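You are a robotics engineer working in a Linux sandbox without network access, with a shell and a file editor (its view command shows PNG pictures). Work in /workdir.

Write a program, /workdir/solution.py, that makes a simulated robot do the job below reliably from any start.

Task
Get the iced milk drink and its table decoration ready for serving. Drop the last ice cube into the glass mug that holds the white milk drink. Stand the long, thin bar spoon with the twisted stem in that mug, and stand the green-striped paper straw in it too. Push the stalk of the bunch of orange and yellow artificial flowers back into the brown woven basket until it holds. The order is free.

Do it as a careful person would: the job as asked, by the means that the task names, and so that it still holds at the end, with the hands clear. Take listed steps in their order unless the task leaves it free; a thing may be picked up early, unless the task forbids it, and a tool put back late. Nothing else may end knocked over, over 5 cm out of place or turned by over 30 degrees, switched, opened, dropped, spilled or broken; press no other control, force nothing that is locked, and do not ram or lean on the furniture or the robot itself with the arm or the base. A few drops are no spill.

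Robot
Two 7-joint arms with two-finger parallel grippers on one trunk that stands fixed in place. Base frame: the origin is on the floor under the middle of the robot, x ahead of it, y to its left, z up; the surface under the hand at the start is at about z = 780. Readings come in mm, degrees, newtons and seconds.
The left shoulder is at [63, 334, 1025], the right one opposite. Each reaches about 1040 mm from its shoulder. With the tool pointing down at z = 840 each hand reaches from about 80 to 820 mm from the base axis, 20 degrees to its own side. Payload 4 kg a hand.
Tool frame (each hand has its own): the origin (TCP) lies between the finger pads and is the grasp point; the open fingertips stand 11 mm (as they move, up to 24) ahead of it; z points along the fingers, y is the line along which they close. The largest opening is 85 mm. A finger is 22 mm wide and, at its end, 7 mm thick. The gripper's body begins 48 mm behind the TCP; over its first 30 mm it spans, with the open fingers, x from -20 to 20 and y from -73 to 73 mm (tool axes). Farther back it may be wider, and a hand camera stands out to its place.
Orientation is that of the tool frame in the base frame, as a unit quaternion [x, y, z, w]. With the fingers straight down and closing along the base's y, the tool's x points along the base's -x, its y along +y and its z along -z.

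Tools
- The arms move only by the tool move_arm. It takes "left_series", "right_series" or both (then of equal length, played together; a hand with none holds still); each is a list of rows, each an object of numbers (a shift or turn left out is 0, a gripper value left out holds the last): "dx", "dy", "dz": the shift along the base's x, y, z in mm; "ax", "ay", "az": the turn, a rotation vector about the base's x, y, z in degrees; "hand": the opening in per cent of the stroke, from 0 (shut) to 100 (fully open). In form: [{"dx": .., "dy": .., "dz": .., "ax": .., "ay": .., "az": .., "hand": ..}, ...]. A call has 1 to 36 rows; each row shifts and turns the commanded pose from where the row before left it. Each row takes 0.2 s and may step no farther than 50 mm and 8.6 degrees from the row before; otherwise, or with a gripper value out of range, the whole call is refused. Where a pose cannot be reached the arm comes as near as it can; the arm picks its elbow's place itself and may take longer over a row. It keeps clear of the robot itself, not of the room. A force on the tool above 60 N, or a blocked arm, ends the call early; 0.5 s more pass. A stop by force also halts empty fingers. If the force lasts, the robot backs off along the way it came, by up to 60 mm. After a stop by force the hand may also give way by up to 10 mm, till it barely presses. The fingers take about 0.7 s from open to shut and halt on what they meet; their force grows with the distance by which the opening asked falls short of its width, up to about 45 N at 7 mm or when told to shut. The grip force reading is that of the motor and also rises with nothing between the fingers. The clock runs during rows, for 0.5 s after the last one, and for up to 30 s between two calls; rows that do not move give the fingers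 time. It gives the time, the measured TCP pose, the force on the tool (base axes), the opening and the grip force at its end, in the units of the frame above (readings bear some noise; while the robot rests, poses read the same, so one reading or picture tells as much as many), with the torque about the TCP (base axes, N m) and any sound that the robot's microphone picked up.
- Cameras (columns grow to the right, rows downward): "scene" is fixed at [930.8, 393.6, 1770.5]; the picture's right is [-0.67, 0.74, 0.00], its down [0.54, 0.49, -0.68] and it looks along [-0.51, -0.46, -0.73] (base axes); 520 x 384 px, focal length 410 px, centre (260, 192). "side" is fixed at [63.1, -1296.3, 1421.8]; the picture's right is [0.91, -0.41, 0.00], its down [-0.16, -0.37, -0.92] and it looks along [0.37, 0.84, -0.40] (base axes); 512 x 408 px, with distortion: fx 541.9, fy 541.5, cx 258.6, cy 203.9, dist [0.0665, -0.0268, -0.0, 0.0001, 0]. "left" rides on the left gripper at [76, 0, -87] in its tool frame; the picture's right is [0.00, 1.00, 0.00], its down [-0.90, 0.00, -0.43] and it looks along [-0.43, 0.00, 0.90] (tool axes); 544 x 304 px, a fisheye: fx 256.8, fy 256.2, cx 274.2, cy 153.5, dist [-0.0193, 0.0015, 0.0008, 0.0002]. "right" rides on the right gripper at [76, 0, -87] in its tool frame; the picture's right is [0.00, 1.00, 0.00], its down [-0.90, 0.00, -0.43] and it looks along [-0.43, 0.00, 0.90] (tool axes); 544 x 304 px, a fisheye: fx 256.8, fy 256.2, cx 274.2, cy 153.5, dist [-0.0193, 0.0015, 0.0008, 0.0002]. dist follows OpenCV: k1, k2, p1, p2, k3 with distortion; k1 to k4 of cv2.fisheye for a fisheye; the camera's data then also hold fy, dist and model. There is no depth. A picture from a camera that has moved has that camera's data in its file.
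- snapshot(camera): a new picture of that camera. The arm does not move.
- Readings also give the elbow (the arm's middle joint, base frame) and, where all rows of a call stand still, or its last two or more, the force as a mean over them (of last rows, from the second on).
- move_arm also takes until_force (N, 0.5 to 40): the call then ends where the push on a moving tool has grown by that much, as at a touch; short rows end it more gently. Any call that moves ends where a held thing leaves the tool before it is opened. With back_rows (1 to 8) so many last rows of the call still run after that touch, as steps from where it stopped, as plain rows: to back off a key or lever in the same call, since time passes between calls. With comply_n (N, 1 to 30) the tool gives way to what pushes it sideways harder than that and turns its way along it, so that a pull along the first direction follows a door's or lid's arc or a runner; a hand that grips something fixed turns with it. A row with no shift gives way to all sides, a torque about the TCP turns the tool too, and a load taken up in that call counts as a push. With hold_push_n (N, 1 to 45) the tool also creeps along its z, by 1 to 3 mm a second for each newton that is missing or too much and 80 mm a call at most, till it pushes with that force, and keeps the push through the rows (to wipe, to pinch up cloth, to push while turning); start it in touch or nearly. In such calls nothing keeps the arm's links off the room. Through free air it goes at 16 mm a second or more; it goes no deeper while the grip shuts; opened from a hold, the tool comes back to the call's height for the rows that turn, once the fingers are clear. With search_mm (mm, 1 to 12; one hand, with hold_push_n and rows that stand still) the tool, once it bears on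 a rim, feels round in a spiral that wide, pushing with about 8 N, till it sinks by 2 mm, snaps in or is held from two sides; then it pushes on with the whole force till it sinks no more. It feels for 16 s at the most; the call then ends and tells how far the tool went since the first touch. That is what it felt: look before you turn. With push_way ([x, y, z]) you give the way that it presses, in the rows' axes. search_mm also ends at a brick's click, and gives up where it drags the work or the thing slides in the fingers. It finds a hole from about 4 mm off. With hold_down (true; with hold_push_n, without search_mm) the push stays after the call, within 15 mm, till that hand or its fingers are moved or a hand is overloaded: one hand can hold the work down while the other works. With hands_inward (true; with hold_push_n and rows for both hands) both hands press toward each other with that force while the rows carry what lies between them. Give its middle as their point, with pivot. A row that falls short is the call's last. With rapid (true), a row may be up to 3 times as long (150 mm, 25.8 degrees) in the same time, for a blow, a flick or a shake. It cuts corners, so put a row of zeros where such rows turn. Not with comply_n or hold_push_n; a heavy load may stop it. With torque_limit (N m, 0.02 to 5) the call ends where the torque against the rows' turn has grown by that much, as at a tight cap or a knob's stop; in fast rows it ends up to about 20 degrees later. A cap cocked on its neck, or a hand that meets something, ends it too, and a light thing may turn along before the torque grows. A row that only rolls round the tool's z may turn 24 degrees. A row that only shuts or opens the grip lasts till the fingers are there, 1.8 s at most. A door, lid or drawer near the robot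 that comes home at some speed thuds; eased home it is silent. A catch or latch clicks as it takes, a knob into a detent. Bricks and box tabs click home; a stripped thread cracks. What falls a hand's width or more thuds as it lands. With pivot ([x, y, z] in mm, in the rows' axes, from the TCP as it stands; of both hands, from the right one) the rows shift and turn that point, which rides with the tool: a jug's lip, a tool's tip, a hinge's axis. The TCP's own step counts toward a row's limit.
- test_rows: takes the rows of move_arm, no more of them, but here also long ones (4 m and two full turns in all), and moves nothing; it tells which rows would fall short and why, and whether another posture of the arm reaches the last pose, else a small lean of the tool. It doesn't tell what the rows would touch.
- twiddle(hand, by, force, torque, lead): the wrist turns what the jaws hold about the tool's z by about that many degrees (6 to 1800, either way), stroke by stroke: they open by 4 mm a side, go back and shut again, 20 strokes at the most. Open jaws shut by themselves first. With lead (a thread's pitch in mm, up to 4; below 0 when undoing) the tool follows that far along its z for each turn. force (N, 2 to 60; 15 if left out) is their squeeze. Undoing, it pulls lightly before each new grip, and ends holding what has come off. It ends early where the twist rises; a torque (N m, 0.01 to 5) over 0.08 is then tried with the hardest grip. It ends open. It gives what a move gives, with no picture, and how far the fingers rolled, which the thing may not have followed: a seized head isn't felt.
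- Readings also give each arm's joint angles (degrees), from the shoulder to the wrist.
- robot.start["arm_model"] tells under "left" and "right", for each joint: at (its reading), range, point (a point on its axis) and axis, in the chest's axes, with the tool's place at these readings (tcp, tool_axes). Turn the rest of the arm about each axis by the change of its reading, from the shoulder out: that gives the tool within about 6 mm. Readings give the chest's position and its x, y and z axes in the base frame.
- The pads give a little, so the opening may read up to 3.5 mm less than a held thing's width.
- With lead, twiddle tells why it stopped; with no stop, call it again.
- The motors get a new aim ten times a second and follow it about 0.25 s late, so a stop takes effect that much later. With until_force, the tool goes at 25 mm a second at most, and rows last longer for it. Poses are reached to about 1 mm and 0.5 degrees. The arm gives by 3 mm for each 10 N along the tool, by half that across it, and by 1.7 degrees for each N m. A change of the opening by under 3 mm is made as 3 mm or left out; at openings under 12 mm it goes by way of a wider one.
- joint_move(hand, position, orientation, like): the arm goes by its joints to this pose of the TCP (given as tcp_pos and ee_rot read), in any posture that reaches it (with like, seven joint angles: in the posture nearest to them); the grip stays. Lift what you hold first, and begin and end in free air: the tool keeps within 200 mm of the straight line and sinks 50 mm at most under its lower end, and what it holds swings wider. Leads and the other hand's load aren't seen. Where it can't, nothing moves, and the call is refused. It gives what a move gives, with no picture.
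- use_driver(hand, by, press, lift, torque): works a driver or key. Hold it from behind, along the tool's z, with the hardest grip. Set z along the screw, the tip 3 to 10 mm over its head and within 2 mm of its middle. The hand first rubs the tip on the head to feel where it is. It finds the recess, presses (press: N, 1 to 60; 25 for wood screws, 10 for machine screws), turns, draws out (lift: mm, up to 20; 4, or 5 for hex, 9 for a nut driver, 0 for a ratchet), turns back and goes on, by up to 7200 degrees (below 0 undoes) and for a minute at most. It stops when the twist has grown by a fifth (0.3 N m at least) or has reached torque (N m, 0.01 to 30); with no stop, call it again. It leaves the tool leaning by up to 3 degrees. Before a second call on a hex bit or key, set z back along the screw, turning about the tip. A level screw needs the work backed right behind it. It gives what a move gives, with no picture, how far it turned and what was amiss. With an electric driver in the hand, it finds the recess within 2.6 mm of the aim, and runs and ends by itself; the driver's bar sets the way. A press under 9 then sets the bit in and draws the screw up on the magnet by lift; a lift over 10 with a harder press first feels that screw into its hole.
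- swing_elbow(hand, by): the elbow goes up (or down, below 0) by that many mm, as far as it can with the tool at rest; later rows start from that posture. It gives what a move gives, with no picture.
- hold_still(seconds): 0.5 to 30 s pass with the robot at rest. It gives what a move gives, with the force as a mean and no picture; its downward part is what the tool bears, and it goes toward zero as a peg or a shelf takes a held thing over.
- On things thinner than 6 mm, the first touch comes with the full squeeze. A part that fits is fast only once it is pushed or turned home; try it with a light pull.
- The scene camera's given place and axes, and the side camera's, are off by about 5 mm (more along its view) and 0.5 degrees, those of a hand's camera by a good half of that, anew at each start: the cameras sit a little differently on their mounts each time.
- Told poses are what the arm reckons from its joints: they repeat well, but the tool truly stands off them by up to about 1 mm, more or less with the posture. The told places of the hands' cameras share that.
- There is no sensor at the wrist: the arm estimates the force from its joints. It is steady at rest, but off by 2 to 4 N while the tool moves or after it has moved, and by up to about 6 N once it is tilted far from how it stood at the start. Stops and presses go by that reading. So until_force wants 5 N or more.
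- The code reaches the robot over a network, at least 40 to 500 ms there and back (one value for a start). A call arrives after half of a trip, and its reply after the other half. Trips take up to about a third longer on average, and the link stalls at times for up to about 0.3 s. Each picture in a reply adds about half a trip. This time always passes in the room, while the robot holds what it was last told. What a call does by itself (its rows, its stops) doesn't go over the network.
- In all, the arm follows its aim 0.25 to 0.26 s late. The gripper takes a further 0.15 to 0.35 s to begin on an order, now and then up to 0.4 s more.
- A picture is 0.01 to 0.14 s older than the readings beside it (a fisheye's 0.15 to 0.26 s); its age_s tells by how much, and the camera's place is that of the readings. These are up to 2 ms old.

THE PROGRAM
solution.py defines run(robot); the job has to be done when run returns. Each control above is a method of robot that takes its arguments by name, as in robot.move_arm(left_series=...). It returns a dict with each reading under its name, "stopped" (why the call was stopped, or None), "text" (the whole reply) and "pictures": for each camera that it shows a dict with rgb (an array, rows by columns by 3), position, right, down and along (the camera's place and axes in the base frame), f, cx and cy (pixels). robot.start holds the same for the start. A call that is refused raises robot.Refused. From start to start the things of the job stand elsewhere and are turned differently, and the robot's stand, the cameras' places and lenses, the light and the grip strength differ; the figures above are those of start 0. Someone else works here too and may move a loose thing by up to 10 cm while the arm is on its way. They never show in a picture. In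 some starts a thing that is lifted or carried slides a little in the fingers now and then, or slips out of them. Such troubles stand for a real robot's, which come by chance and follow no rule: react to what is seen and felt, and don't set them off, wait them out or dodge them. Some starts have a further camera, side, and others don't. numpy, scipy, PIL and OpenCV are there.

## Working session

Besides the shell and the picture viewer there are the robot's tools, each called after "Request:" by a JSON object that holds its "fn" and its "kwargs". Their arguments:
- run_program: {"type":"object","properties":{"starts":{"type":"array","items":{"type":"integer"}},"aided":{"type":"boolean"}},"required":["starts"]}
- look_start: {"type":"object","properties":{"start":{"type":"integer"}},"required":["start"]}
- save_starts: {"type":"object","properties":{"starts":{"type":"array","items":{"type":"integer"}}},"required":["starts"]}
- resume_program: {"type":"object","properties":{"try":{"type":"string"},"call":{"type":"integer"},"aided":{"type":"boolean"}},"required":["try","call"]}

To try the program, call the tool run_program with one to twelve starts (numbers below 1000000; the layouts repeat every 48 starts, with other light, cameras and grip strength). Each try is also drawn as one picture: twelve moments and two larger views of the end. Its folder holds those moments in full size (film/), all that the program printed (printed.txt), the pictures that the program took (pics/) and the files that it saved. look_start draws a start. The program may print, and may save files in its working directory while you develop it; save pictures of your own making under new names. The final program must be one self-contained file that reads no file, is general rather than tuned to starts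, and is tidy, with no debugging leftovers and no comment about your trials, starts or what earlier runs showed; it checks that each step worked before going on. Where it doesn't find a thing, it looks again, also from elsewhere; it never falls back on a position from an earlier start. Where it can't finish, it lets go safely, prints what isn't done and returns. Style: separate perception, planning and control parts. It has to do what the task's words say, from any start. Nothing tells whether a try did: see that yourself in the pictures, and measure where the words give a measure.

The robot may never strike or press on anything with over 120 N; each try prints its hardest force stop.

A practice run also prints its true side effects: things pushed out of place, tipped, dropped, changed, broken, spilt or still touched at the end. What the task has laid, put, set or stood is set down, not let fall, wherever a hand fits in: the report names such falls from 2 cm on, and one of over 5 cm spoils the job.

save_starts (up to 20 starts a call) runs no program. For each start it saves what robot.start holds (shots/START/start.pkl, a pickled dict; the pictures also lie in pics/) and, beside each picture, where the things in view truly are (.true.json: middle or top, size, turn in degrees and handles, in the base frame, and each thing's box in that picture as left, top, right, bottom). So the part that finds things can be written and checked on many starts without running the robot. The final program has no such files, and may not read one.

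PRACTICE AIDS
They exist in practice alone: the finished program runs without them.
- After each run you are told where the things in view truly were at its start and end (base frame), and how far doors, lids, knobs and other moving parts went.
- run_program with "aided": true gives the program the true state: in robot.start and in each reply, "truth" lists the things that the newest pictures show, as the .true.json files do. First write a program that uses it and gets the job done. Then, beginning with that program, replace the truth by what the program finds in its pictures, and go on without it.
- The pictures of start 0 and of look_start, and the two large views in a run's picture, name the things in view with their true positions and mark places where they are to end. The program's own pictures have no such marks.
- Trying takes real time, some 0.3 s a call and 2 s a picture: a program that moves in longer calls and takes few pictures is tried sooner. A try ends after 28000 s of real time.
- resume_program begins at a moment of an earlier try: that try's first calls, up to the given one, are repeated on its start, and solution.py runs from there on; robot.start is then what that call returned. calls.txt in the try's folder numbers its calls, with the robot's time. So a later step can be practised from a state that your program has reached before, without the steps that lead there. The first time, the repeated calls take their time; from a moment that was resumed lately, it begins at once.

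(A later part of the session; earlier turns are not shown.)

```bash
cd /workdir; mkdir -p dev tmp; cat > dev/summ.py <<'E'
import pickle, json, glob
for s in range(48):
    st=pickle.load(open(f'shots/{s}/start.pkl','rb'))
    T={}
    for f in glob.glob(f'shots/{s}/pics/*.true.json'):
        for t in json.load(open(f))['things']:
            if 'centre' in t: T[t['name']]=t
    print(s, list(st['pictures']), 'L',st['left_tcp_pos'],'R',st['right_tcp_pos'], st['chest position'], st['pictures']['scene']['position'])
    for n in ['ice cube','glass mug','bar spoon','paper straw','woven flower basket','artificial flower bunch','clear plastic tub']:
        t=T.get(n)
        print('   ',n[:12].ljust(12), t and (t['centre'],t['size'],t['yaw'],t['tilt'],t['foot_top_z'],t.get('handles')))
    extra=set(T)-{'ice cube','glass mug','bar spoon','paper straw','woven flower basket','artificial flower bunch','clear plastic tub','coconut jelly'}
    if extra: print(extra)
E
python3 dev/summ.py | head -200
```

```text
0 ['scene', 'right', 'left', 'side'] L [457.8, 43.5, 1186.9] R [349.0, -299.3, 1172.0] [0.0, 0.0, 1024.8] [ 930.8  393.6 1770.5]
    ice cube     ([772.0, -374.0, 796.0], [25.0, 25.0, 22.0], 143.0, 0, [785.0, 807.0], None)
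    glass mug    ([364.0, -48.0, 846.0], [137.0, 88.0, 132.0], 153.0, 0, [780.0, 912.0], None)
    bar spoon    ([327.0, -378.0, 784.0], [290.0, 24.0, 7.0], 113.0, 0, [780.0, 787.0], [[344.0, -418.0, 783.0]])
    paper straw  ([485.0, -302.0, 783.0], [197.0, 6.0, 6.0], -46.0, 0, [780.0, 786.0], None)
    woven flower ([783.0, -237.0, 826.0], [111.0, 111.0, 93.0], 39.0, 0, [780.0, 873.0], None)
    artificial f ([428.0, 204.0, 836.0], [133.0, 173.0, 150.0], -138.0, 55, [715.0, 957.0], None)
    clear plasti ([650.0, 0.0, 812.0], [251.0, 178.0, 64.0], -88.0, 0, [780.0, 844.0], None)
1 ['scene', 'right', 'left', 'side'] L [436.3, 142.7, 1102.2] R [315.0, -205.5, 1197.7] [-0.1, 0.0, 1024.7] [ 909.6  667.  1476.6]
    ice cube     ([822.0, -324.0, 796.0], [25.0, 25.0, 22.0], 143.0, 0, [785.0, 807.0], None)
    glass mug    ([404.0, 84.0, 846.0], [137.0, 88.0, 132.0], -79.0, 0, [780.0, 912.0], None)
    bar spoon    ([357.0, -211.0, 784.0], [290.0, 24.0, 7.0], 102.0, 0, [780.0, 787.0], [[366.0, -254.0, 783.0]])
    paper straw  ([450.0, -405.0, 783.0], [197.0, 6.0, 6.0], -70.0, 0, [780.0, 786.0], None)
    woven flower ([570.0, -158.0, 826.0], [111.0, 111.0, 93.0], 78.0, 0, [780.0, 873.0], None)
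    artificial f ([478.0, 254.0, 836.0], [133.0, 173.0, 150.0], -138.0, 55, [715.0, 957.0], None)
    clear plasti ([700.0, 50.0, 812.0], [251.0, 178.0, 64.0], -88.0, 0, [780.0, 844.0], None)
2 ['scene', 'right', 'left', 'side'] L [449.5, 97.4, 1103.0] R [386.7, -247.4, 1183.3] [0.1, 0.0, 1024.9] [ 937.7  684.6 1615.8]
    ice cube     ([872.0, -324.0, 796.0], [25.0, 25.0, 22.0], 143.0, 0, [785.0, 807.0], None)
    glass mug    ([551.0, 9.0, 846.0], [137.0, 88.0, 132.0], -7.0, 0, [780.0, 912.0], None)
    bar spoon    ([387.0, -325.0, 784.0], [290.0, 24.0, 7.0], -105.0, 0, [780.0, 787.0], [[398.0, -283.0, 783.0]])
    paper straw  ([537.0, -252.0, 783.0], [197.0, 6.0, 6.0], 94.0, 0, [780.0, 786.0], None)
    woven flower ([944.0, -150.0, 826.0], [111.0, 111.0, 93.0], 164.0, 0, [780.0, 873.0], None)
    artificial f ([528.0, 254.0, 836.0], [133.0, 173.0, 150.0], -138.0, 55, [715.0, 957.0], None)
    clear plasti ([750.0, 50.0, 812.0], [251.0, 178.0, 64.0], -88.0, 0, [780.0, 844.0], None)
3 ['scene', 'right', 'left', 'side'] L [444.2, 118.8, 1124.7] R [405.8, -215.9, 1149.2] [0.1, -0.2, 1024.9] [ 767.2  823.4 1983.1]
    ice cube     ([772.0, -274.0, 796.0], [25.0, 25.0, 22.0], 143.0, 0, [785.0, 807.0], None)
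    glass mug    ([311.0, 38.0, 846.0], [137.0, 88.0, 132.0], 91.0, 0, [780.0, 912.0], None)
    bar spoon    ([352.0, -412.0, 784.0], [290.0, 24.0, 7.0], -41.0, 0, [780.0, 788.0], [[319.0, -384.0, 783.0]])
    paper straw  ([465.0, -115.0, 783.0], [197.0, 6.0, 6.0], -169.0, 0, [780.0, 786.0], None)
    woven flower ([774.0, -133.0, 826.0], [111.0, 111.0, 93.0], 142.0, 0, [780.0, 873.0], None)
    artificial f ([428.0, 304.0, 836.0], [133.0, 173.0, 150.0], -138.0, 55, [715.0, 957.0], None)
    clear plasti ([650.0, 100.0, 812.0], [251.0, 178.0, 64.0], -88.0, 0, [780.0, 844.0], None)
4 ['scene', 'right', 'left', 'side'] L [369.4, 72.2, 1143.9] R [314.3, -206.8, 1216.0] [-0.0, -0.1, 1024.7] [ 790.2  477.3 1806.6]
    ice cube     ([822.0, -274.0, 796.0], [25.0, 25.0, 22.0], 143.0, 0, [785.0, 807.0], None)
    glass mug    ([375.0, 53.0, 846.0], [137.0, 88.0, 132.0], -80.0, 0, [780.0, 912.0], None)
    bar spoon    ([443.0, -215.0, 784.0], [290.0, 24.0, 7.0], 0.0, 0, [780.0, 787.0], [[399.0, -215.0, 783.0]])
    paper straw  ([449.0, -339.0, 783.0], [197.0, 6.0, 6.0], -110.0, 0, [780.0, 786.0], None)
    woven flower ([867.0, -129.0, 826.0], [111.0, 111.0, 93.0], -173.0, 0, [780.0, 873.0], None)
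    artificial f ([478.0, 304.0, 836.0], [133.0, 173.0, 150.0], -138.0, 55, [715.0, 957.0], None)
    clear plasti None
5 ['scene', 'right', 'left', 'side'] L [376.3, 10.9, 1228.6] R [421.8, -342.9, 1146.9] [-0.1, -0.2, 1024.8] [ 427.3  641.8 1666.9]
    ice cube     ([772.0, -374.0, 796.0], [25.0, 25.0, 22.0], 143.0, 0, [785.0, 807.0], None)
    glass mug    ([428.0, -18.0, 846.0], [137.0, 88.0, 132.0], 1.0, 0, [780.0, 912.0], None)
    bar spoon    ([360.0, -497.0, 784.0], [290.0, 24.0, 7.0], -87.0, 0, [780.0, 787.0], [[358.0, -454.0, 783.0]])
    paper straw  ([301.0, -191.0, 783.0], [197.0, 6.0, 6.0], -83.0, 0, [780.0, 786.0], None)
    woven flower ([597.0, -241.0, 826.0], [111.0, 111.0, 93.0], -39.0, 0, [780.0, 873.0], None)
    artificial f ([428.0, 204.0, 836.0], [133.0, 173.0, 150.0], -138.0, 55, [715.0, 957.0], None)
    clear plasti None
{'spoon'}
6 ['scene', 'right', 'left', 'side'] L [364.3, 93.1, 1196.9] R [280.5, -599.1, 1158.6] [-0.0, 0.1, 1024.9] [ 978.   312.  1866.8]
    ice cube     ([822.0, -274.0, 796.0], [25.0, 25.0, 22.0], 143.0, 0, [785.0, 807.0], None)
    glass mug    ([378.0, 41.0, 846.0], [137.0, 88.0, 132.0], -157.0, 0, [780.0, 912.0], None)
    bar spoon    ([381.0, -379.0, 784.0], [290.0, 24.0, 7.0], -54.0, 0, [780.0, 787.0], [[355.0, -344.0, 783.0]])
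    paper straw  ([496.0, -140.0, 783.0], [197.0, 6.0, 6.0], 118.0, 0, [780.0, 786.0], None)
    woven flower ([865.0, -102.0, 826.0], [111.0, 111.0, 93.0], 176.0, 0, [780.0, 873.0], None)
    artificial f ([478.0, 304.0, 836.0], [133.0, 173.0, 150.0], -138.0, 55, [715.0, 957.0], None)
    clear plasti None
7 ['scene', 'right', 'left', 'side'] L [365.9, 85.8, 1177.3] R [387.1, -248.3, 1174.3] [0.0, 0.1, 1024.8] [ 673.1  503.3 1766. ]
    ice cube     ([772.0, -324.0, 796.0], [25.0, 25.0, 22.0], 143.0, 0, [785.0, 807.0], None)
    glass mug    ([371.0, 46.0, 846.0], [137.0, 88.0, 132.0], 30.0, 0, [780.0, 912.0], None)
    bar spoon    ([307.0, -358.0, 784.0], [290.0, 24.0, 7.0], 72.0, 0, [780.0, 787.0], [[294.0, -399.0, 783.0]])
    paper straw  ([364.0, -150.0, 783.0], [197.0, 6.0, 6.0], -15.0, 0, [780.0, 786.0], None)
    woven flower ([582.0, -221.0, 826.0], [111.0, 111.0, 93.0], -166.0, 0, [780.0, 873.0], None)
    artificial f ([428.0, 254.0, 836.0], [133.0, 173.0, 150.0], -138.0, 55, [715.0, 957.0], None)
    clear plasti None
8 ['scene', 'right', 'left', 'side'] L [368.1, 75.8, 1141.6] R [366.7, -277.3, 1157.0] [-0.1, -0.0, 1024.7] [ 792.1  420.7 1787.1]
    ice cube     ([772.0, -324.0, 796.0], [25.0, 25.0, 22.0], 143.0, 0, [785.0, 807.0], None)
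    glass mug    ([333.0, -4.0, 846.0], [137.0, 88.0, 132.0], 93.0, 0, [780.0, 912.0], None)
    bar spoon    ([376.0, -302.0, 784.0], [290.0, 24.0, 7.0], 43.0, 0, [780.0, 787.0], [[344.0, -332.0, 783.0]])
    paper straw  ([481.0, -146.0, 783.0], [197.0, 6.0, 6.0], -163.0, 0, [780.0, 786.0], None)
    woven flower ([657.0, -208.0, 826.0], [111.0, 111.0, 93.0], 86.0, 0, [780.0, 873.0], None)
    artificial f ([428.0, 254.0, 836.0], [133.0, 173.0, 150.0], -138.0, 55, [715.0, 957.0], None)
    clear plasti ([650.0, 50.0, 812.0], [251.0, 178.0, 64.0], -88.0, 0, [780.0, 844.0], None)
9 ['scene', 'right', 'left', 'side'] L [434.8, 149.8, 1102.8] R [320.1, -197.7, 1211.6] [0.1, 0.1, 1024.8] [1052.7  437.2 1768.1]
    ice cube     ([872.0, -275.0, 796.0], [25.0, 25.0, 22.0], 143.0, 0, [785.0, 807.0], None)
    glass mug    ([465.0, 50.0, 846.0], [137.0, 88.0, 132.0], -50.0, 0, [780.0, 912.0], None)
    bar spoon    ([437.0, -293.0, 784.0], [290.0, 24.0, 7.0], -97.0, 0, [780.0, 787.0], [[442.0, -250.0, 783.0]])
    paper straw  ([590.0, -85.0, 783.0], [197.0, 6.0, 6.0], 77.0, 0, [780.0, 786.0], None)
    woven flower ([939.0, -119.0, 826.0], [111.0, 111.0, 93.0], -139.0, 0, [780.0, 873.0], None)
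    artificial f ([528.0, 304.0, 836.0], [133.0, 173.0, 150.0], -138.0, 55, [715.0, 957.0], None)
    clear plasti ([750.0, 100.0, 812.0], [251.0, 178.0, 64.0], -88.0, 0, [780.0, 844.0], None)
10 ['scene', 'right', 'left', 'side'] L [369.1, 73.8, 1150.0] R [371.3, -271.8, 1169.3] [-0.2, 0.1, 1024.8] [ 721.6  622.6 1667.6]
    ice cube     ([872.0, -325.0, 796.0], [25.0, 25.0, 22.0], 143.0, 0, [785.0, 807.0], None)
    glass mug    ([437.0, -73.0, 846.0], [137.0, 88.0, 132.0], -142.0, 0, [780.0, 912.0], None)
    bar spoon    ([426.0, -318.0, 784.0], [290.0, 24.0, 7.0], -69.0, 0, [780.0, 787.0], [[410.0, -278.0, 783.0]])
    paper straw  ([571.0, -227.0, 783.0], [197.0, 6.0, 6.0], -106.0, 0, [780.0, 786.0], None)
    woven flower ([798.0, -163.0, 826.0], [111.0, 111.0, 93.0], -14.0, 0, [780.0, 873.0], None)
    artificial f ([528.0, 254.0, 836.0], [133.0, 173.0, 150.0], -138.0, 55, [715.0, 957.0], None)
    clear plasti None
11 ['scene', 'right', 'left', 'side'] L [414.9, 198.4, 1142.6] R [409.1, -210.7, 1132.6] [0.1, -0.1, 1024.8] [ 899.3 -495.3 1705.3]
    ice cube     ([822.0, -274.0, 796.0], [25.0, 25.0, 22.0], 143.0, 0, [785.0, 807.0], None)
    glass mug    ([389.0, 177.0, 846.0], [137.0, 88.0, 132.0], 5.0, 0, [780.0, 912.0], None)
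    bar spoon    ([339.0, -130.0, 784.0], [290.0, 24.0, 7.0], 73.0, 2, [780.0, 788.0], [[326.0, -172.0, 783.0]])
    paper straw  ([525.0, -195.0, 783.0], [197.0, 6.0, 6.0], 77.0, 0, [780.0, 786.0], None)
    woven flower ([842.0, -125.0, 826.0], [111.0, 111.0, 93.0], -179.0, 0, [780.0, 873.0], None)
    artificial f ([478.0, 304.0, 836.0], [133.0, 173.0, 150.0], -138.0, 55, [715.0, 957.0], None)
    clear plasti None
12 ['scene', 'right', 'left', 'side'] L [457.2, 50.9, 1196.9] R [373.8, -268.0, 1151.3] [-0.0, -0.1, 1024.7] [ 145.8 -765.7 1584.1]
    ice cube     ([772.0, -324.0, 796.0], [25.0, 25.0, 22.0], 143.0, 0, [785.0, 807.0], None)
    glass mug    ([379.0, 24.0, 846.0], [137.0, 88.0, 132.0], -47.0, 0, [780.0, 912.0], None)
    bar spoon    ([282.0, -324.0, 784.0], [290.0, 24.0, 7.0], 84.0, 0, [780.0, 787.0], [[278.0, -367.0, 783.0]])
    paper straw  ([501.0, -254.0, 783.0], [197.0, 6.0, 6.0], -40.0, 0, [780.0, 786.0], None)
    woven flower ([695.0, -193.0, 826.0], [111.0, 111.0, 93.0], -94.0, 0, [780.0, 873.0], None)
    artificial f ([428.0, 254.0, 836.0], [133.0, 173.0, 150.0], -138.0, 55, [715.0, 957.0], None)
    clear plasti ([650.0, 50.0, 812.0], [251.0, 178.0, 64.0], -88.0, 0, [780.0, 844.0], None)
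13 ['scene', 'right', 'left', 'side'] L [368.6, 77.4, 1146.4] R [371.9, -270.7, 1189.1] [-0.0, 0.0, 1024.8] [ 884.   494.3 1710.7]
    ice cube     ([822.0, -324.0, 796.0], [25.0, 25.0, 22.0], 143.0, 0, [785.0, 807.0], None)
    glass mug    ([507.0, 111.0, 846.0], [137.0, 88.0, 132.0], -47.0, 0, [780.0, 912.0], None)
    bar spoon    ([398.0, -320.0, 784.0], [290.0, 24.0, 7.0], 112.0, 0, [780.0, 787.0], [[414.0, -360.0, 783.0]])
    paper straw  ([505.0, -308.0, 783.0], [197.0, 6.0, 6.0], -105.0, 0, [780.0, 786.0], None)
    woven flower ([763.0, -166.0, 826.0], [111.0, 111.0, 93.0], 78.0, 0, [780.0, 873.0], None)
    artificial f ([423.0, 249.0, 825.0], [133.0, 173.0, 150.0], -123.0, 55, [704.0, 945.0], None)
    clear plasti None
14 ['scene', 'right', 'left', 'side'] L [449.1, 96.0, 1125.8] R [282.3, -599.8, 1173.3] [-0.0, -0.0, 1024.7] [ 727.7  517.3 1773.9]
    ice cube     ([822.0, -324.0, 796.0], [25.0, 25.0, 22.0], 143.0, 0, [785.0, 807.0], None)
    glass mug    ([369.0, 104.0, 846.0], [137.0, 88.0, 132.0], -54.0, 0, [780.0, 912.0], None)
    bar spoon    ([340.0, -320.0, 784.0], [290.0, 24.0, 7.0], 107.0, 0, [780.0, 787.0], [[353.0, -362.0, 783.0]])
    paper straw  ([540.0, -198.0, 783.0], [197.0, 6.0, 6.0], -33.0, 0, [780.0, 786.0], None)
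    woven flower ([885.0, -165.0, 826.0], [111.0, 111.0, 93.0], -86.0, 0, [780.0, 873.0], None)
    artificial f ([478.0, 254.0, 836.0], [133.0, 173.0, 150.0], -138.0, 55, [715.0, 957.0], None)
    clear plasti ([700.0, 50.0, 812.0], [251.0, 178.0, 64.0], -88.0, 0, [780.0, 844.0], None)
15 ['scene', 'right', 'left', 'side'] L [338.1, 164.7, 1180.5] R [304.5, -580.6, 1173.2] [0.2, -0.1, 1024.9] [ 848.5  600.  2108.3]
    ice cube     ([822.0, -274.0, 796.0], [25.0, 25.0, 22.0], 143.0, 0, [785.0, 807.0], None)
    glass mug    ([361.0, 112.0, 846.0], [137.0, 88.0, 132.0], -153.0, 0, [780.0, 912.0], None)
    bar spoon    ([354.0, -145.0, 784.0], [290.0, 24.0, 7.0], 74.0, 0, [780.0, 787.0], [[342.0, -187.0, 783.0]])
    paper straw  ([467.0, -133.0, 783.0], [197.0, 6.0, 6.0], 106.0, 0, [780.0, 786.0], None)
    woven flower ([658.0, -120.0, 826.0], [111.0, 111.0, 93.0], -164.0, 0, [780.0, 873.0], None)
    artificial f ([478.0, 304.0, 836.0], [133.0, 173.0, 150.0], -138.0, 55, [715.0, 957.0], None)
    clear plasti None
16 ['scene', 'right', 'left', 'side'] L [457.1, 53.3, 1193.8] R [377.0, -263.6, 1170.1] [0.0, -0.0, 1024.9] [ 393.9 1047.9 1711.5]
    ice cube     ([772.0, -324.0, 796.0], [25.0, 25.0, 22.0], 143.0, 0, [785.0, 807.0], None)
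    glass mug    ([308.0, 85.0, 846.0], [137.0, 88.0, 132.0], 92.0, 0, [780.0, 912.0], None)
    bar spoon    ([283.0, -369.0, 784.0], [290.0, 24.0, 7.0], -92.0, 0, [780.0, 787.0], [[284.0, -326.0, 783.0]])
    paper straw  ([409.0, -345.0, 783.0], [197.0, 6.0, 6.0], 134.0, 0, [780.0, 786.0], None)
    woven flower ([581.0, -185.0, 826.0], [111.0, 111.0, 93.0], -2.0, 0, [780.0, 873.0], None)
    artificial f ([428.0, 254.0, 836.0], [133.0, 173.0, 150.0], -138.0, 55, [715.0, 957.0], None)
    clear plasti ([650.0, 50.0, 812.0], [251.0, 178.0, 64.0], -88.0, 0, [780.0, 844.0], None)
17 ['scene', 'right', 'left', 'side'] L [458.1, 34.7, 1190.7] R [371.1, -272.0, 1186.2] [-0.0, -0.0, 1024.9] [ 794.5  491.6 1820.6]
    ice cube     ([822.0, -324.0, 796.0], [25.0, 25.0, 22.0], 143.0, 0, [785.0, 807.0], None)
    glass mug    ([522.0, -64.0, 846.0], [137.0, 88.0, 132.0], 179.0, 0, [780.0, 912.0], None)
    bar spoon    ([334.0, -448.0, 784.0], [290.0, 24.0, 7.0], -76.0, 0, [780.0, 787.0], [[324.0, -406.0, 783.0]])
    paper straw  ([529.0, -203.0, 783.0], [197.0, 6.0, 6.0], -48.0, 0, [780.0, 786.0], None)
    woven flower ([828.0, -190.0, 826.0], [111.0, 111.0, 93.0], 103.0, 0, [780.0, 873.0], None)
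    artificial f ([478.0, 254.0, 836.0], [133.0, 173.0, 150.0], -138.0, 55, [715.0, 957.0], None)
    clear plasti None
18 ['scene', 'right', 'left', 'side'] L [365.2, 91.2, 1193.6] R [275.4, -602.4, 1163.3] [-0.1, -0.1, 1024.7] [ 591.4  639.7 1694.2]
    ice cube     ([872.0, -325.0, 796.0], [25.0, 25.0, 22.0], 143.0, 0, [785.0, 807.0], None)
    glass mug    ([550.0, 124.0, 846.0], [137.0, 88.0, 132.0], -12.0, 0, [780.0, 912.0], None)
    bar spoon    ([553.0, -443.0, 784.0], [290.0, 24.0, 7.0], 94.0, 0, [780.0, 787.0], [[556.0, -486.0, 783.0]])
    paper straw  ([551.0, -172.0, 783.0], [197.0, 6.0, 6.0], 71.0, 0, [780.0, 786.0], None)
    woven flower ([870.0, -184.0, 826.0], [111.0, 111.0, 93.0], -84.0, 0, [780.0, 873.0], None)
    artificial f ([479.0, 258.0, 825.0], [133.0, 173.0, 150.0], -133.0, 55, [704.0, 945.0], None)
    clear plasti None
19 ['scene', 'right', 'left', 'side'] L [376.2, -4.2, 1232.8] R [330.7, -319.4, 1222.8] [0.1, -0.0, 1024.7] [ 871.5  443.4 1814.5]
    ice cube     ([822.0, -324.0, 796.0], [25.0, 25.0, 22.0], 143.0, 0, [785.0, 807.0], None)
    glass mug    ([493.0, -17.0, 846.0], [137.0, 88.0, 132.0], -11.0, 0, [780.0, 912.0], None)
    bar spoon    ([339.0, -456.0, 784.0], [290.0, 24.0, 7.0], 80.0, 0, [780.0, 787.0], [[332.0, -499.0, 783.0]])
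    paper straw  ([487.0, -471.0, 783.0], [197.0, 6.0, 6.0], -76.0, 0, [780.0, 786.0], None)
    woven flower ([635.0, -226.0, 826.0], [111.0, 111.0, 93.0], -176.0, 0, [780.0, 873.0], None)
    artificial f None
    clear plasti None
20 ['scene', 'right', 'left', 'side'] L [438.4, 140.7, 1103.5] R [319.5, -199.7, 1216.9] [-0.0, 0.1, 1024.7] [ 776.6  641.5 1735.3]
    ice cube     ([872.0, -275.0, 796.0], [25.0, 25.0, 22.0], 143.0, 0, [785.0, 807.0], None)
    glass mug    ([503.0, 89.0, 846.0], [137.0, 88.0, 132.0], 76.0, 0, [780.0, 912.0], None)
    bar spoon    ([386.0, -175.0, 784.0], [290.0, 24.0, 7.0], 95.0, 0, [780.0, 787.0], [[390.0, -218.0, 783.0]])
    paper straw  ([587.0, -192.0, 783.0], [197.0, 6.0, 6.0], -5.0, 0, [780.0, 786.0], None)
    woven flower ([929.0, -126.0, 826.0], [111.0, 111.0, 93.0], -157.0, 0, [780.0, 873.0], None)
    artificial f ([528.0, 304.0, 836.0], [133.0, 173.0, 150.0], -138.0, 55, [715.0, 957.0], None)
    clear plasti ([750.0, 100.0, 812.0], [251.0, 178.0, 64.0], -88.0, 0, [780.0, 844.0], None)
21 ['scene', 'right', 'left', 'side'] L [446.1, 110.7, 1103.2] R [321.4, -195.6, 1223.4] [0.0, -0.1, 1024.7] [ 849.8 -610.9 1664.3]
    ice cube     ([772.0, -274.0, 796.0], [25.0, 25.0, 22.0], 143.0, 0, [785.0, 807.0], None)
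    glass mug    ([433.0, 147.0, 846.0], [137.0, 88.0, 132.0], 127.0, 0, [780.0, 912.0], None)
    bar spoon    ([391.0, -90.0, 784.0], [290.0, 24.0, 7.0], 173.0, 0, [780.0, 787.0], [[434.0, -95.0, 783.0]])
    paper straw  ([432.0, -300.0, 783.0], [197.0, 6.0, 6.0], -66.0, 0, [780.0, 786.0], None)
    woven flower ([757.0, -136.0, 826.0], [111.0, 111.0, 93.0], 83.0, 0, [780.0, 873.0], None)
    artificial f ([428.0, 304.0, 836.0], [133.0, 173.0, 150.0], -138.0, 55, [715.0, 957.0], None)
    clear plasti ([650.0, 100.0, 812.0], [251.0, 178.0, 64.0], -88.0, 0, [780.0, 844.0], None)
22 ['scene', 'right', 'left', 'side'] L [371.2, 64.7, 1175.8] R [368.9, -273.7, 1169.1] [-0.1, -0.0, 1024.9] [ 866.1  547.3 1730.6]
    ice cube     ([822.0, -274.0, 796.0], [25.0, 25.0, 22.0], 143.0, 0, [785.0, 807.0], None)
    glass mug    ([342.0, -57.0, 846.0], [137.0, 88.0, 132.0], 98.0, 0, [780.0, 912.0], None)
    bar spoon    ([378.0, -297.0, 784.0], [290.0, 24.0, 7.0], 64.0, 0, [780.0, 787.0], [[359.0, -336.0, 783.0]])
    paper straw  ([552.0, -135.0, 783.0], [197.0, 6.0, 6.0], 40.0, 0, [780.0, 786.0], None)
    woven flower ([870.0, -132.0, 826.0], [111.0, 111.0, 93.0], -48.0, 0, [780.0, 873.0], None)
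    artificial f ([478.0, 304.0, 836.0], [133.0, 173.0, 150.0], -138.0, 55, [715.0, 957.0], None)
    clear plasti None
23 ['scene', 'right', 'left', 'side'] L [371.0, 62.4, 1160.7] R [359.4, -287.0, 1159.4] [0.2, -0.0, 1024.8] [ 653.3 -606.7 1794.2]
    ice cube     ([822.0, -324.0, 796.0], [25.0, 25.0, 22.0], 143.0, 0, [785.0, 807.0], None)
    glass mug    ([423.0, 18.0, 846.0], [137.0, 88.0, 132.0], -175.0, 0, [780.0, 912.0], None)
    bar spoon    ([424.0, -314.0, 784.0], [290.0, 24.0, 7.0], 98.0, 0, [780.0, 787.0], [[430.0, -357.0, 783.0]])
    paper straw  ([490.0, -168.0, 783.0], [197.0, 6.0, 6.0], 81.0, 0, [780.0, 786.0], None)
    woven flower ([651.0, -192.0, 826.0], [111.0, 111.0, 93.0], 28.0, 0, [780.0, 873.0], None)
    artificial f ([478.0, 254.0, 836.0], [133.0, 173.0, 150.0], -138.0, 55, [715.0, 957.0], None)
    clear plasti None
24 ['scene', 'right', 'left', 'side'] L [436.9, 142.2, 1135.4] R [398.0, -229.5, 1169.4] [0.0, 0.1, 1024.9] [ 649.8  703.9 1626.2]
    ice cube     ([822.0, -324.0, 796.0], [25.0, 25.0, 22.0], 143.0, 0, [785.0, 807.0], None)
    glass mug    ([485.0, 87.0, 846.0], [137.0, 88.0, 132.0], -16.0, 0, [780.0, 912.0], None)
    bar spoon    ([397.0, -298.0, 784.0], [290.0, 24.0, 7.0], 112.0, 0, [780.0, 787.0], [[414.0, -338.0, 783.0]])
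    paper straw  ([520.0, -207.0, 783.0], [197.0, 6.0, 6.0], 93.0, 0, [780.0, 786.0], None)
    woven flower ([851.0, -194.0, 826.0], [111.0, 111.0, 93.0], 94.0, 0, [780.0, 873.0], None)
    artificial f ([478.0, 254.0, 836.0], [133.0, 173.0, 150.0], -138.0, 55, [715.0, 957.0], None)Traceback (most recent call last):
  File "/workdir/dev/summ.py", line 11, in <module>
    print('   ',n[:12].ljust(12), t and (t['centre'],t['size'],t['yaw'],t['tilt'],t['foot_top_z'],t.get('handles')))
    ~~~~~^^^^^^^^^^^^^^^^^^^^^^^^^^^^^^^^^^^^^^^^^^^^^^^^^^^^^^^^^^^^^^^^^^^^^^^^^^^^^^^^^^^^^^^^^^^^^^^^^^^^^^^^^^^
BrokenPipeError: [Errno 32] Broken pipe
```

```bash
cd /workdir; cat > dev/summ.py <<'E'
import pickle, json, glob
for s in range(48):
    st=pickle.load(open(f'shots/{s}/start.pkl','rb'))
    T={}
    for f in glob.glob(f'shots/{s}/pics/*.true.json'):
        for t in json.load(open(f))['things']:
            if 'centre' in t: T[t['name']]=t
    o=f'{s:2d} {len(st["pictures"])} '
    for n in ['ice cube','glass mug','bar spoon','paper straw','woven flower basket','artificial flower bunch']:
        t=T.get(n)
        o+= (f"{t['centre'][0]:4.0f},{t['centre'][1]:5.0f},{t['yaw']:5.0f}" if t else ' '*16)+' |'
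    t=T.get('artificial flower bunch')
    if t: o+=f" {t['centre'][2]} {t['tilt']}"
    print(o)
E
python3 dev/summ.py | tail -24
cat > dev/mont.py <<'E'
import sys, numpy as np
from PIL import Image, ImageDraw
def mont(files, out, cols=3, scale=1.0, labels=None):
    ims=[Image.open(f).convert('RGB') if isinstance(f,str) else Image.fromarray(f) for f in files]
    ims=[im.resize((int(im.width*scale),int(im.height*scale)),Image.LANCZOS) for im in ims]
    w=max(i.width for i in ims); h=max(i.height for i in ims)
    rows=(len(ims)+cols-1)//cols
    M=Image.new('RGB',(w*cols,h*rows))
    for k,im in enumerate(ims):
        if labels: ImageDraw.Draw(im).text((3,3),str(labels[k]),fill=(255,255,0))
        M.paste(im,((k%cols)*w,(k//cols)*h))
    M.save(out)
if __name__=='__main__':
    mont(sys.argv[4:],sys.argv[1],int(sys.argv[2]),float(sys.argv[3]),[a.split('/')[-1] for a in sys.argv[4:]])
E
python3 dev/mont.py tmp/m.png 2 1.7 shots/0/pics/000_{right,left,scene,side}.png
```

```text
24 4  822, -324,  143 | 485,   87,  -16 | 397, -298,  112 | 520, -207,   93 | 851, -194,   94 | 478,  254, -138 | 836.0 55
25 4  822, -324,  143 | 360,   76,  168 | 437,  -73,  152 | 470, -269,  -51 | 664, -163,   13 | 478,  254, -138 | 836.0 55
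26 4  772, -324,  143 | 369,   -8, -134 | 377, -239, -157 | 481, -148,  178 | 685, -202,   -1 | 428,  254, -138 | 836.0 55
27 4  822, -374,  143 | 407,  -53, -132 | 327, -291,  -81 | 461, -382,   74 | 585, -277,  -44 | 478,  204, -138 | 836.0 55
28 4  822, -324,  143 | 380,   41, -113 | 388, -375,   77 | 490, -327, -112 | 851, -177,   16 | 478,  254, -138 | 836.0 55
29 4  822, -324,  143 | 387,   44,    0 | 338, -198,   86 | 461, -423,  -78 | 580, -228,   15 | 478,  254, -138 | 836.0 55
30 4  822, -374,  143 | 517,   49,  -96 | 330, -299,  -88 | 438, -226,   78 | 574, -248,   -3 | 478,  204, -138 | 836.0 55
31 4  822, -324,  143 | 494,   26,  -92 | 407, -123, -174 | 424, -432,    4 | 856, -181,  130 | 478,  254, -138 | 836.0 55
32 4  772, -324,  143 | 328,  112, -135 | 347, -411,   76 | 501,  -73,  -95 | 680, -198,    8 | 428,  254, -138 | 836.0 55
33 4  872, -374,  143 | 406,  104,  167 | 395, -289,  101 | 584, -204,  106 | 755, -211,  -89 | 528,  204, -138 | 836.0 55
34 4  822, -324,  143 | 464,  -20, -117 | 353, -221,  -87 | 488, -170,  150 | 692, -184,  153 | 478,  254, -138 | 836.0 55
35 4  822, -324,  143 | 457,  -28,  -92 | 401, -258,  105 | 553, -199,  -39 | 705, -223,    1 | 478,  254, -138 | 836.0 55
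36 4  822, -374,  143 | 389,   32,   75 | 396, -337,  -71 | 381, -147, -160 | 660, -233,  144 | 478,  204, -138 | 836.0 55
37 4  772, -374,  143 | 445,  -23,   94 | 319, -335, -115 | 463, -249,  -67 | 645, -271,   -9 | 428,  204, -138 | 836.0 55
38 4  872, -275,  143 | 476,   85,  -82 | 470, -429,  -89 | 507, -138,  -92 | 935, -104,   14 | 528,  304, -138 | 836.0 55
39 4  872, -324,  143 | 420,  -94,  103 | 408, -354,   62 | 545, -162,  -65 | 719, -183, -138 | 528,  254, -138 | 836.0 55
40 4  772, -324,  143 | 372,  102,  179 | 308, -250,  -69 | 452, -246, -122 | 650, -160,  -81 | 428,  254, -138 | 836.0 55
41 4  822, -324,  143 | 449,   88,  176 | 416, -276,  -97 | 505, -247,   67 | 810, -175, -133 | 478,  254, -138 | 836.0 55
42 4  822, -324,  143 | 493,   75,  -22 | 422, -480, -100 | 365,  -74,  -44 | 619, -205,  173 | 478,  254, -138 | 836.0 55
43 4  822, -324,  143 | 494,   72,  -17 | 362, -156,  -94 | 484, -268,   36 | 839, -160,   82 | 478,  254, -138 | 836.0 55
44 4  872, -375,  143 | 561,  -60,  -94 | 377,  -87,   92 | 479, -227,   80 | 818, -231,   96 | 528,  204, -138 | 836.0 55
45 4  872, -325,  143 | 428,  145,    0 | 394, -457,   79 | 550, -184, -144 | 942, -149,  125 | 528,  254, -138 | 836.0 55
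46 4  772, -374,  143 | 325,  -20,  -44 | 366, -365, -104 | 483, -357,  -93 | 644, -206,   -8 | 428,  204, -138 | 836.0 55
47 4  772, -274,  143 | 382,   91,  111 | 359, -195, -103 | 445, -345,   85 | 523, -142,   21 | 428,  304, -138 | 836.0 55
```

View /workdir/tmp/m.png

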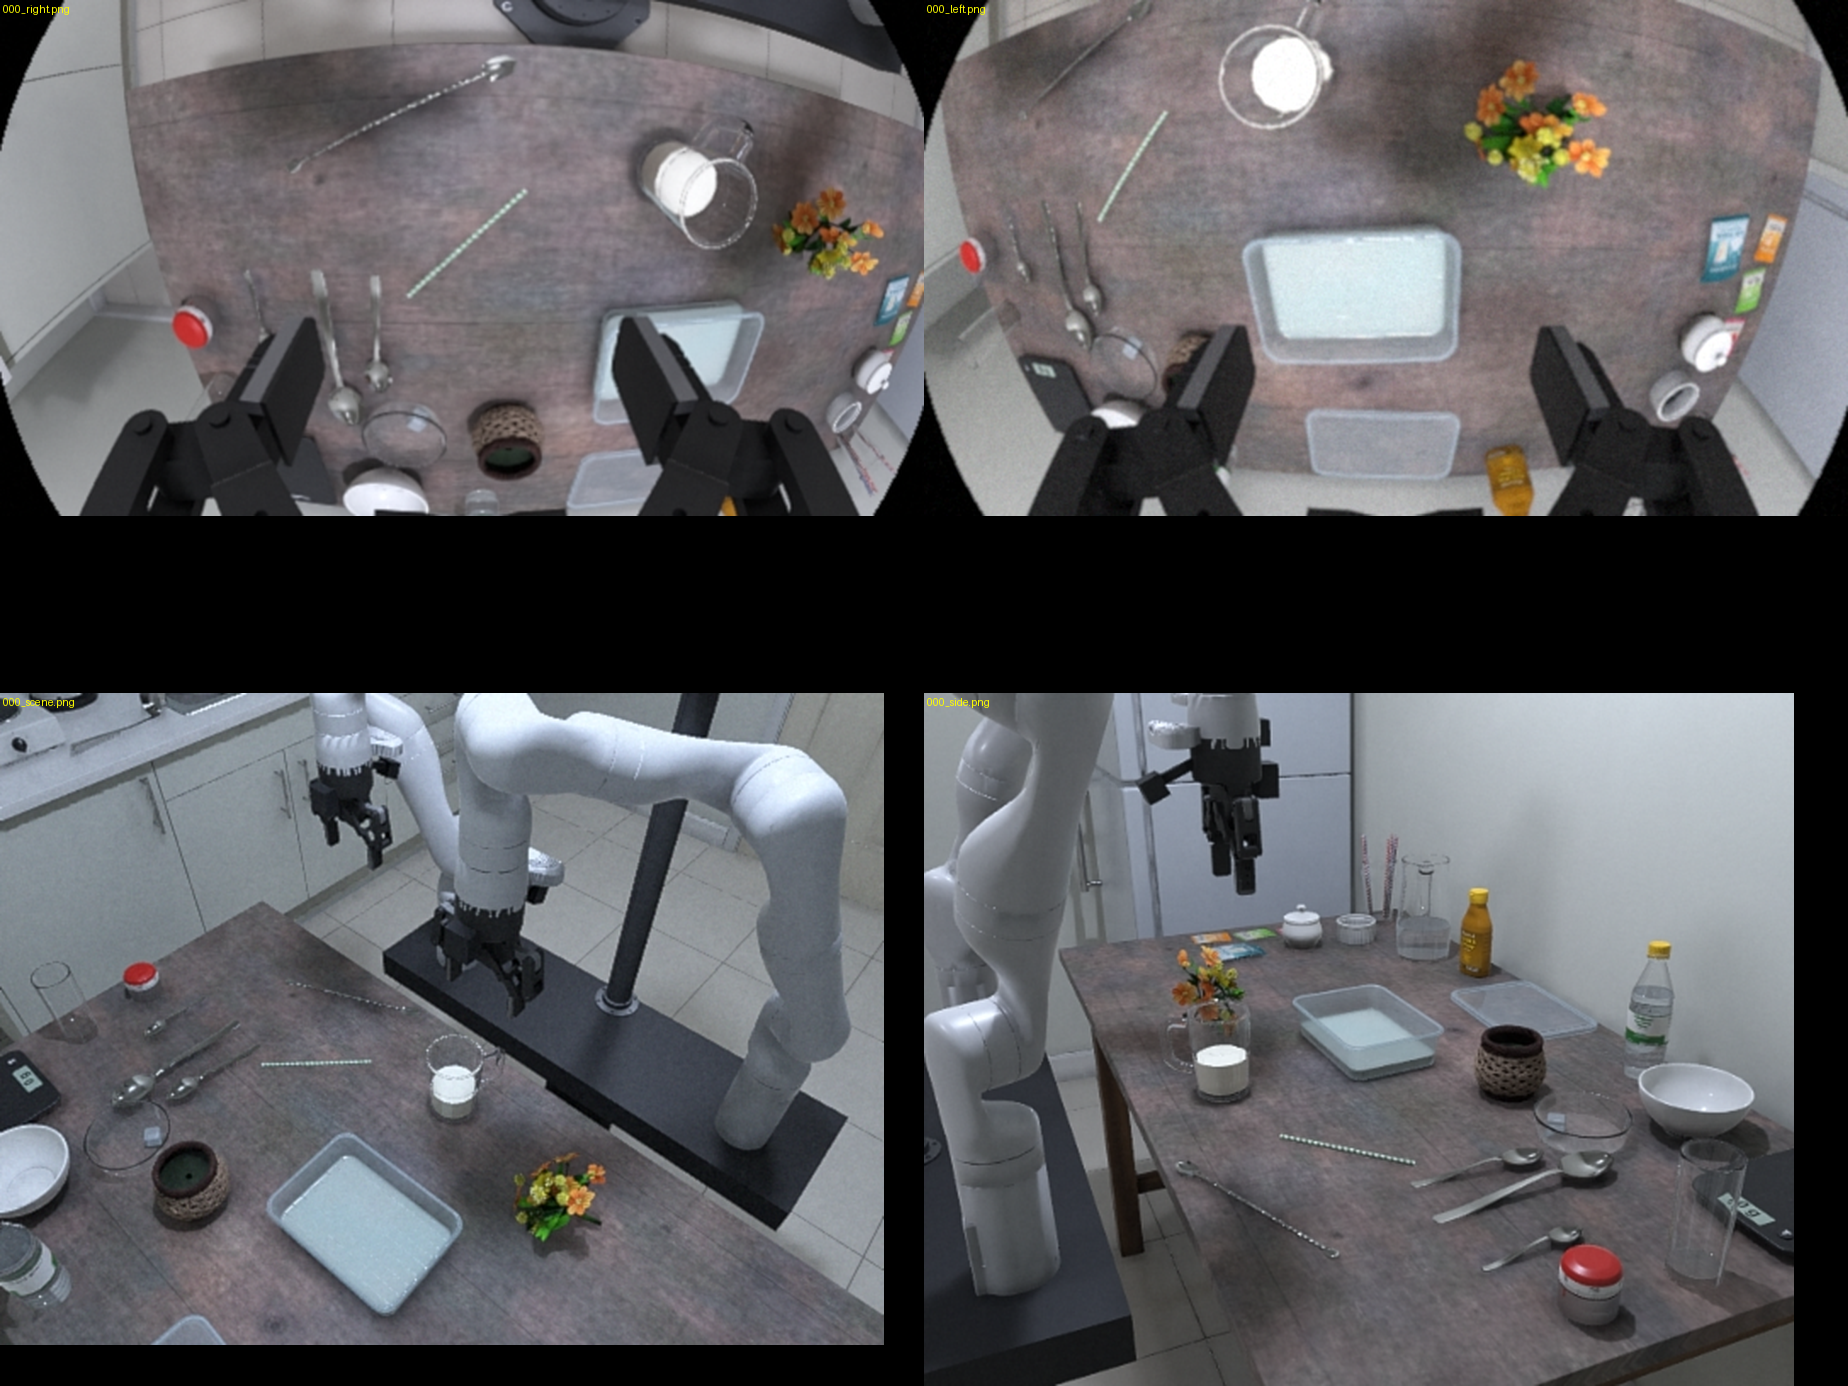

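```bash
cd /workdir; python3 dev/mont.py tmp/m.png 4 0.95 $(for s in 1 2 3 4 5 6 7 9 10 11 13 15 18 19 45 47; do echo shots/$s/pics/000_scene.png; done); python3 dev/mont.py tmp/m2.png 4 0.92 $(for s in 1 2 3 4 5 6 7 9 10 11 13 15 18 19 45 47; do echo shots/$s/pics/000_right.png; done)
```

```text
(no output)
```

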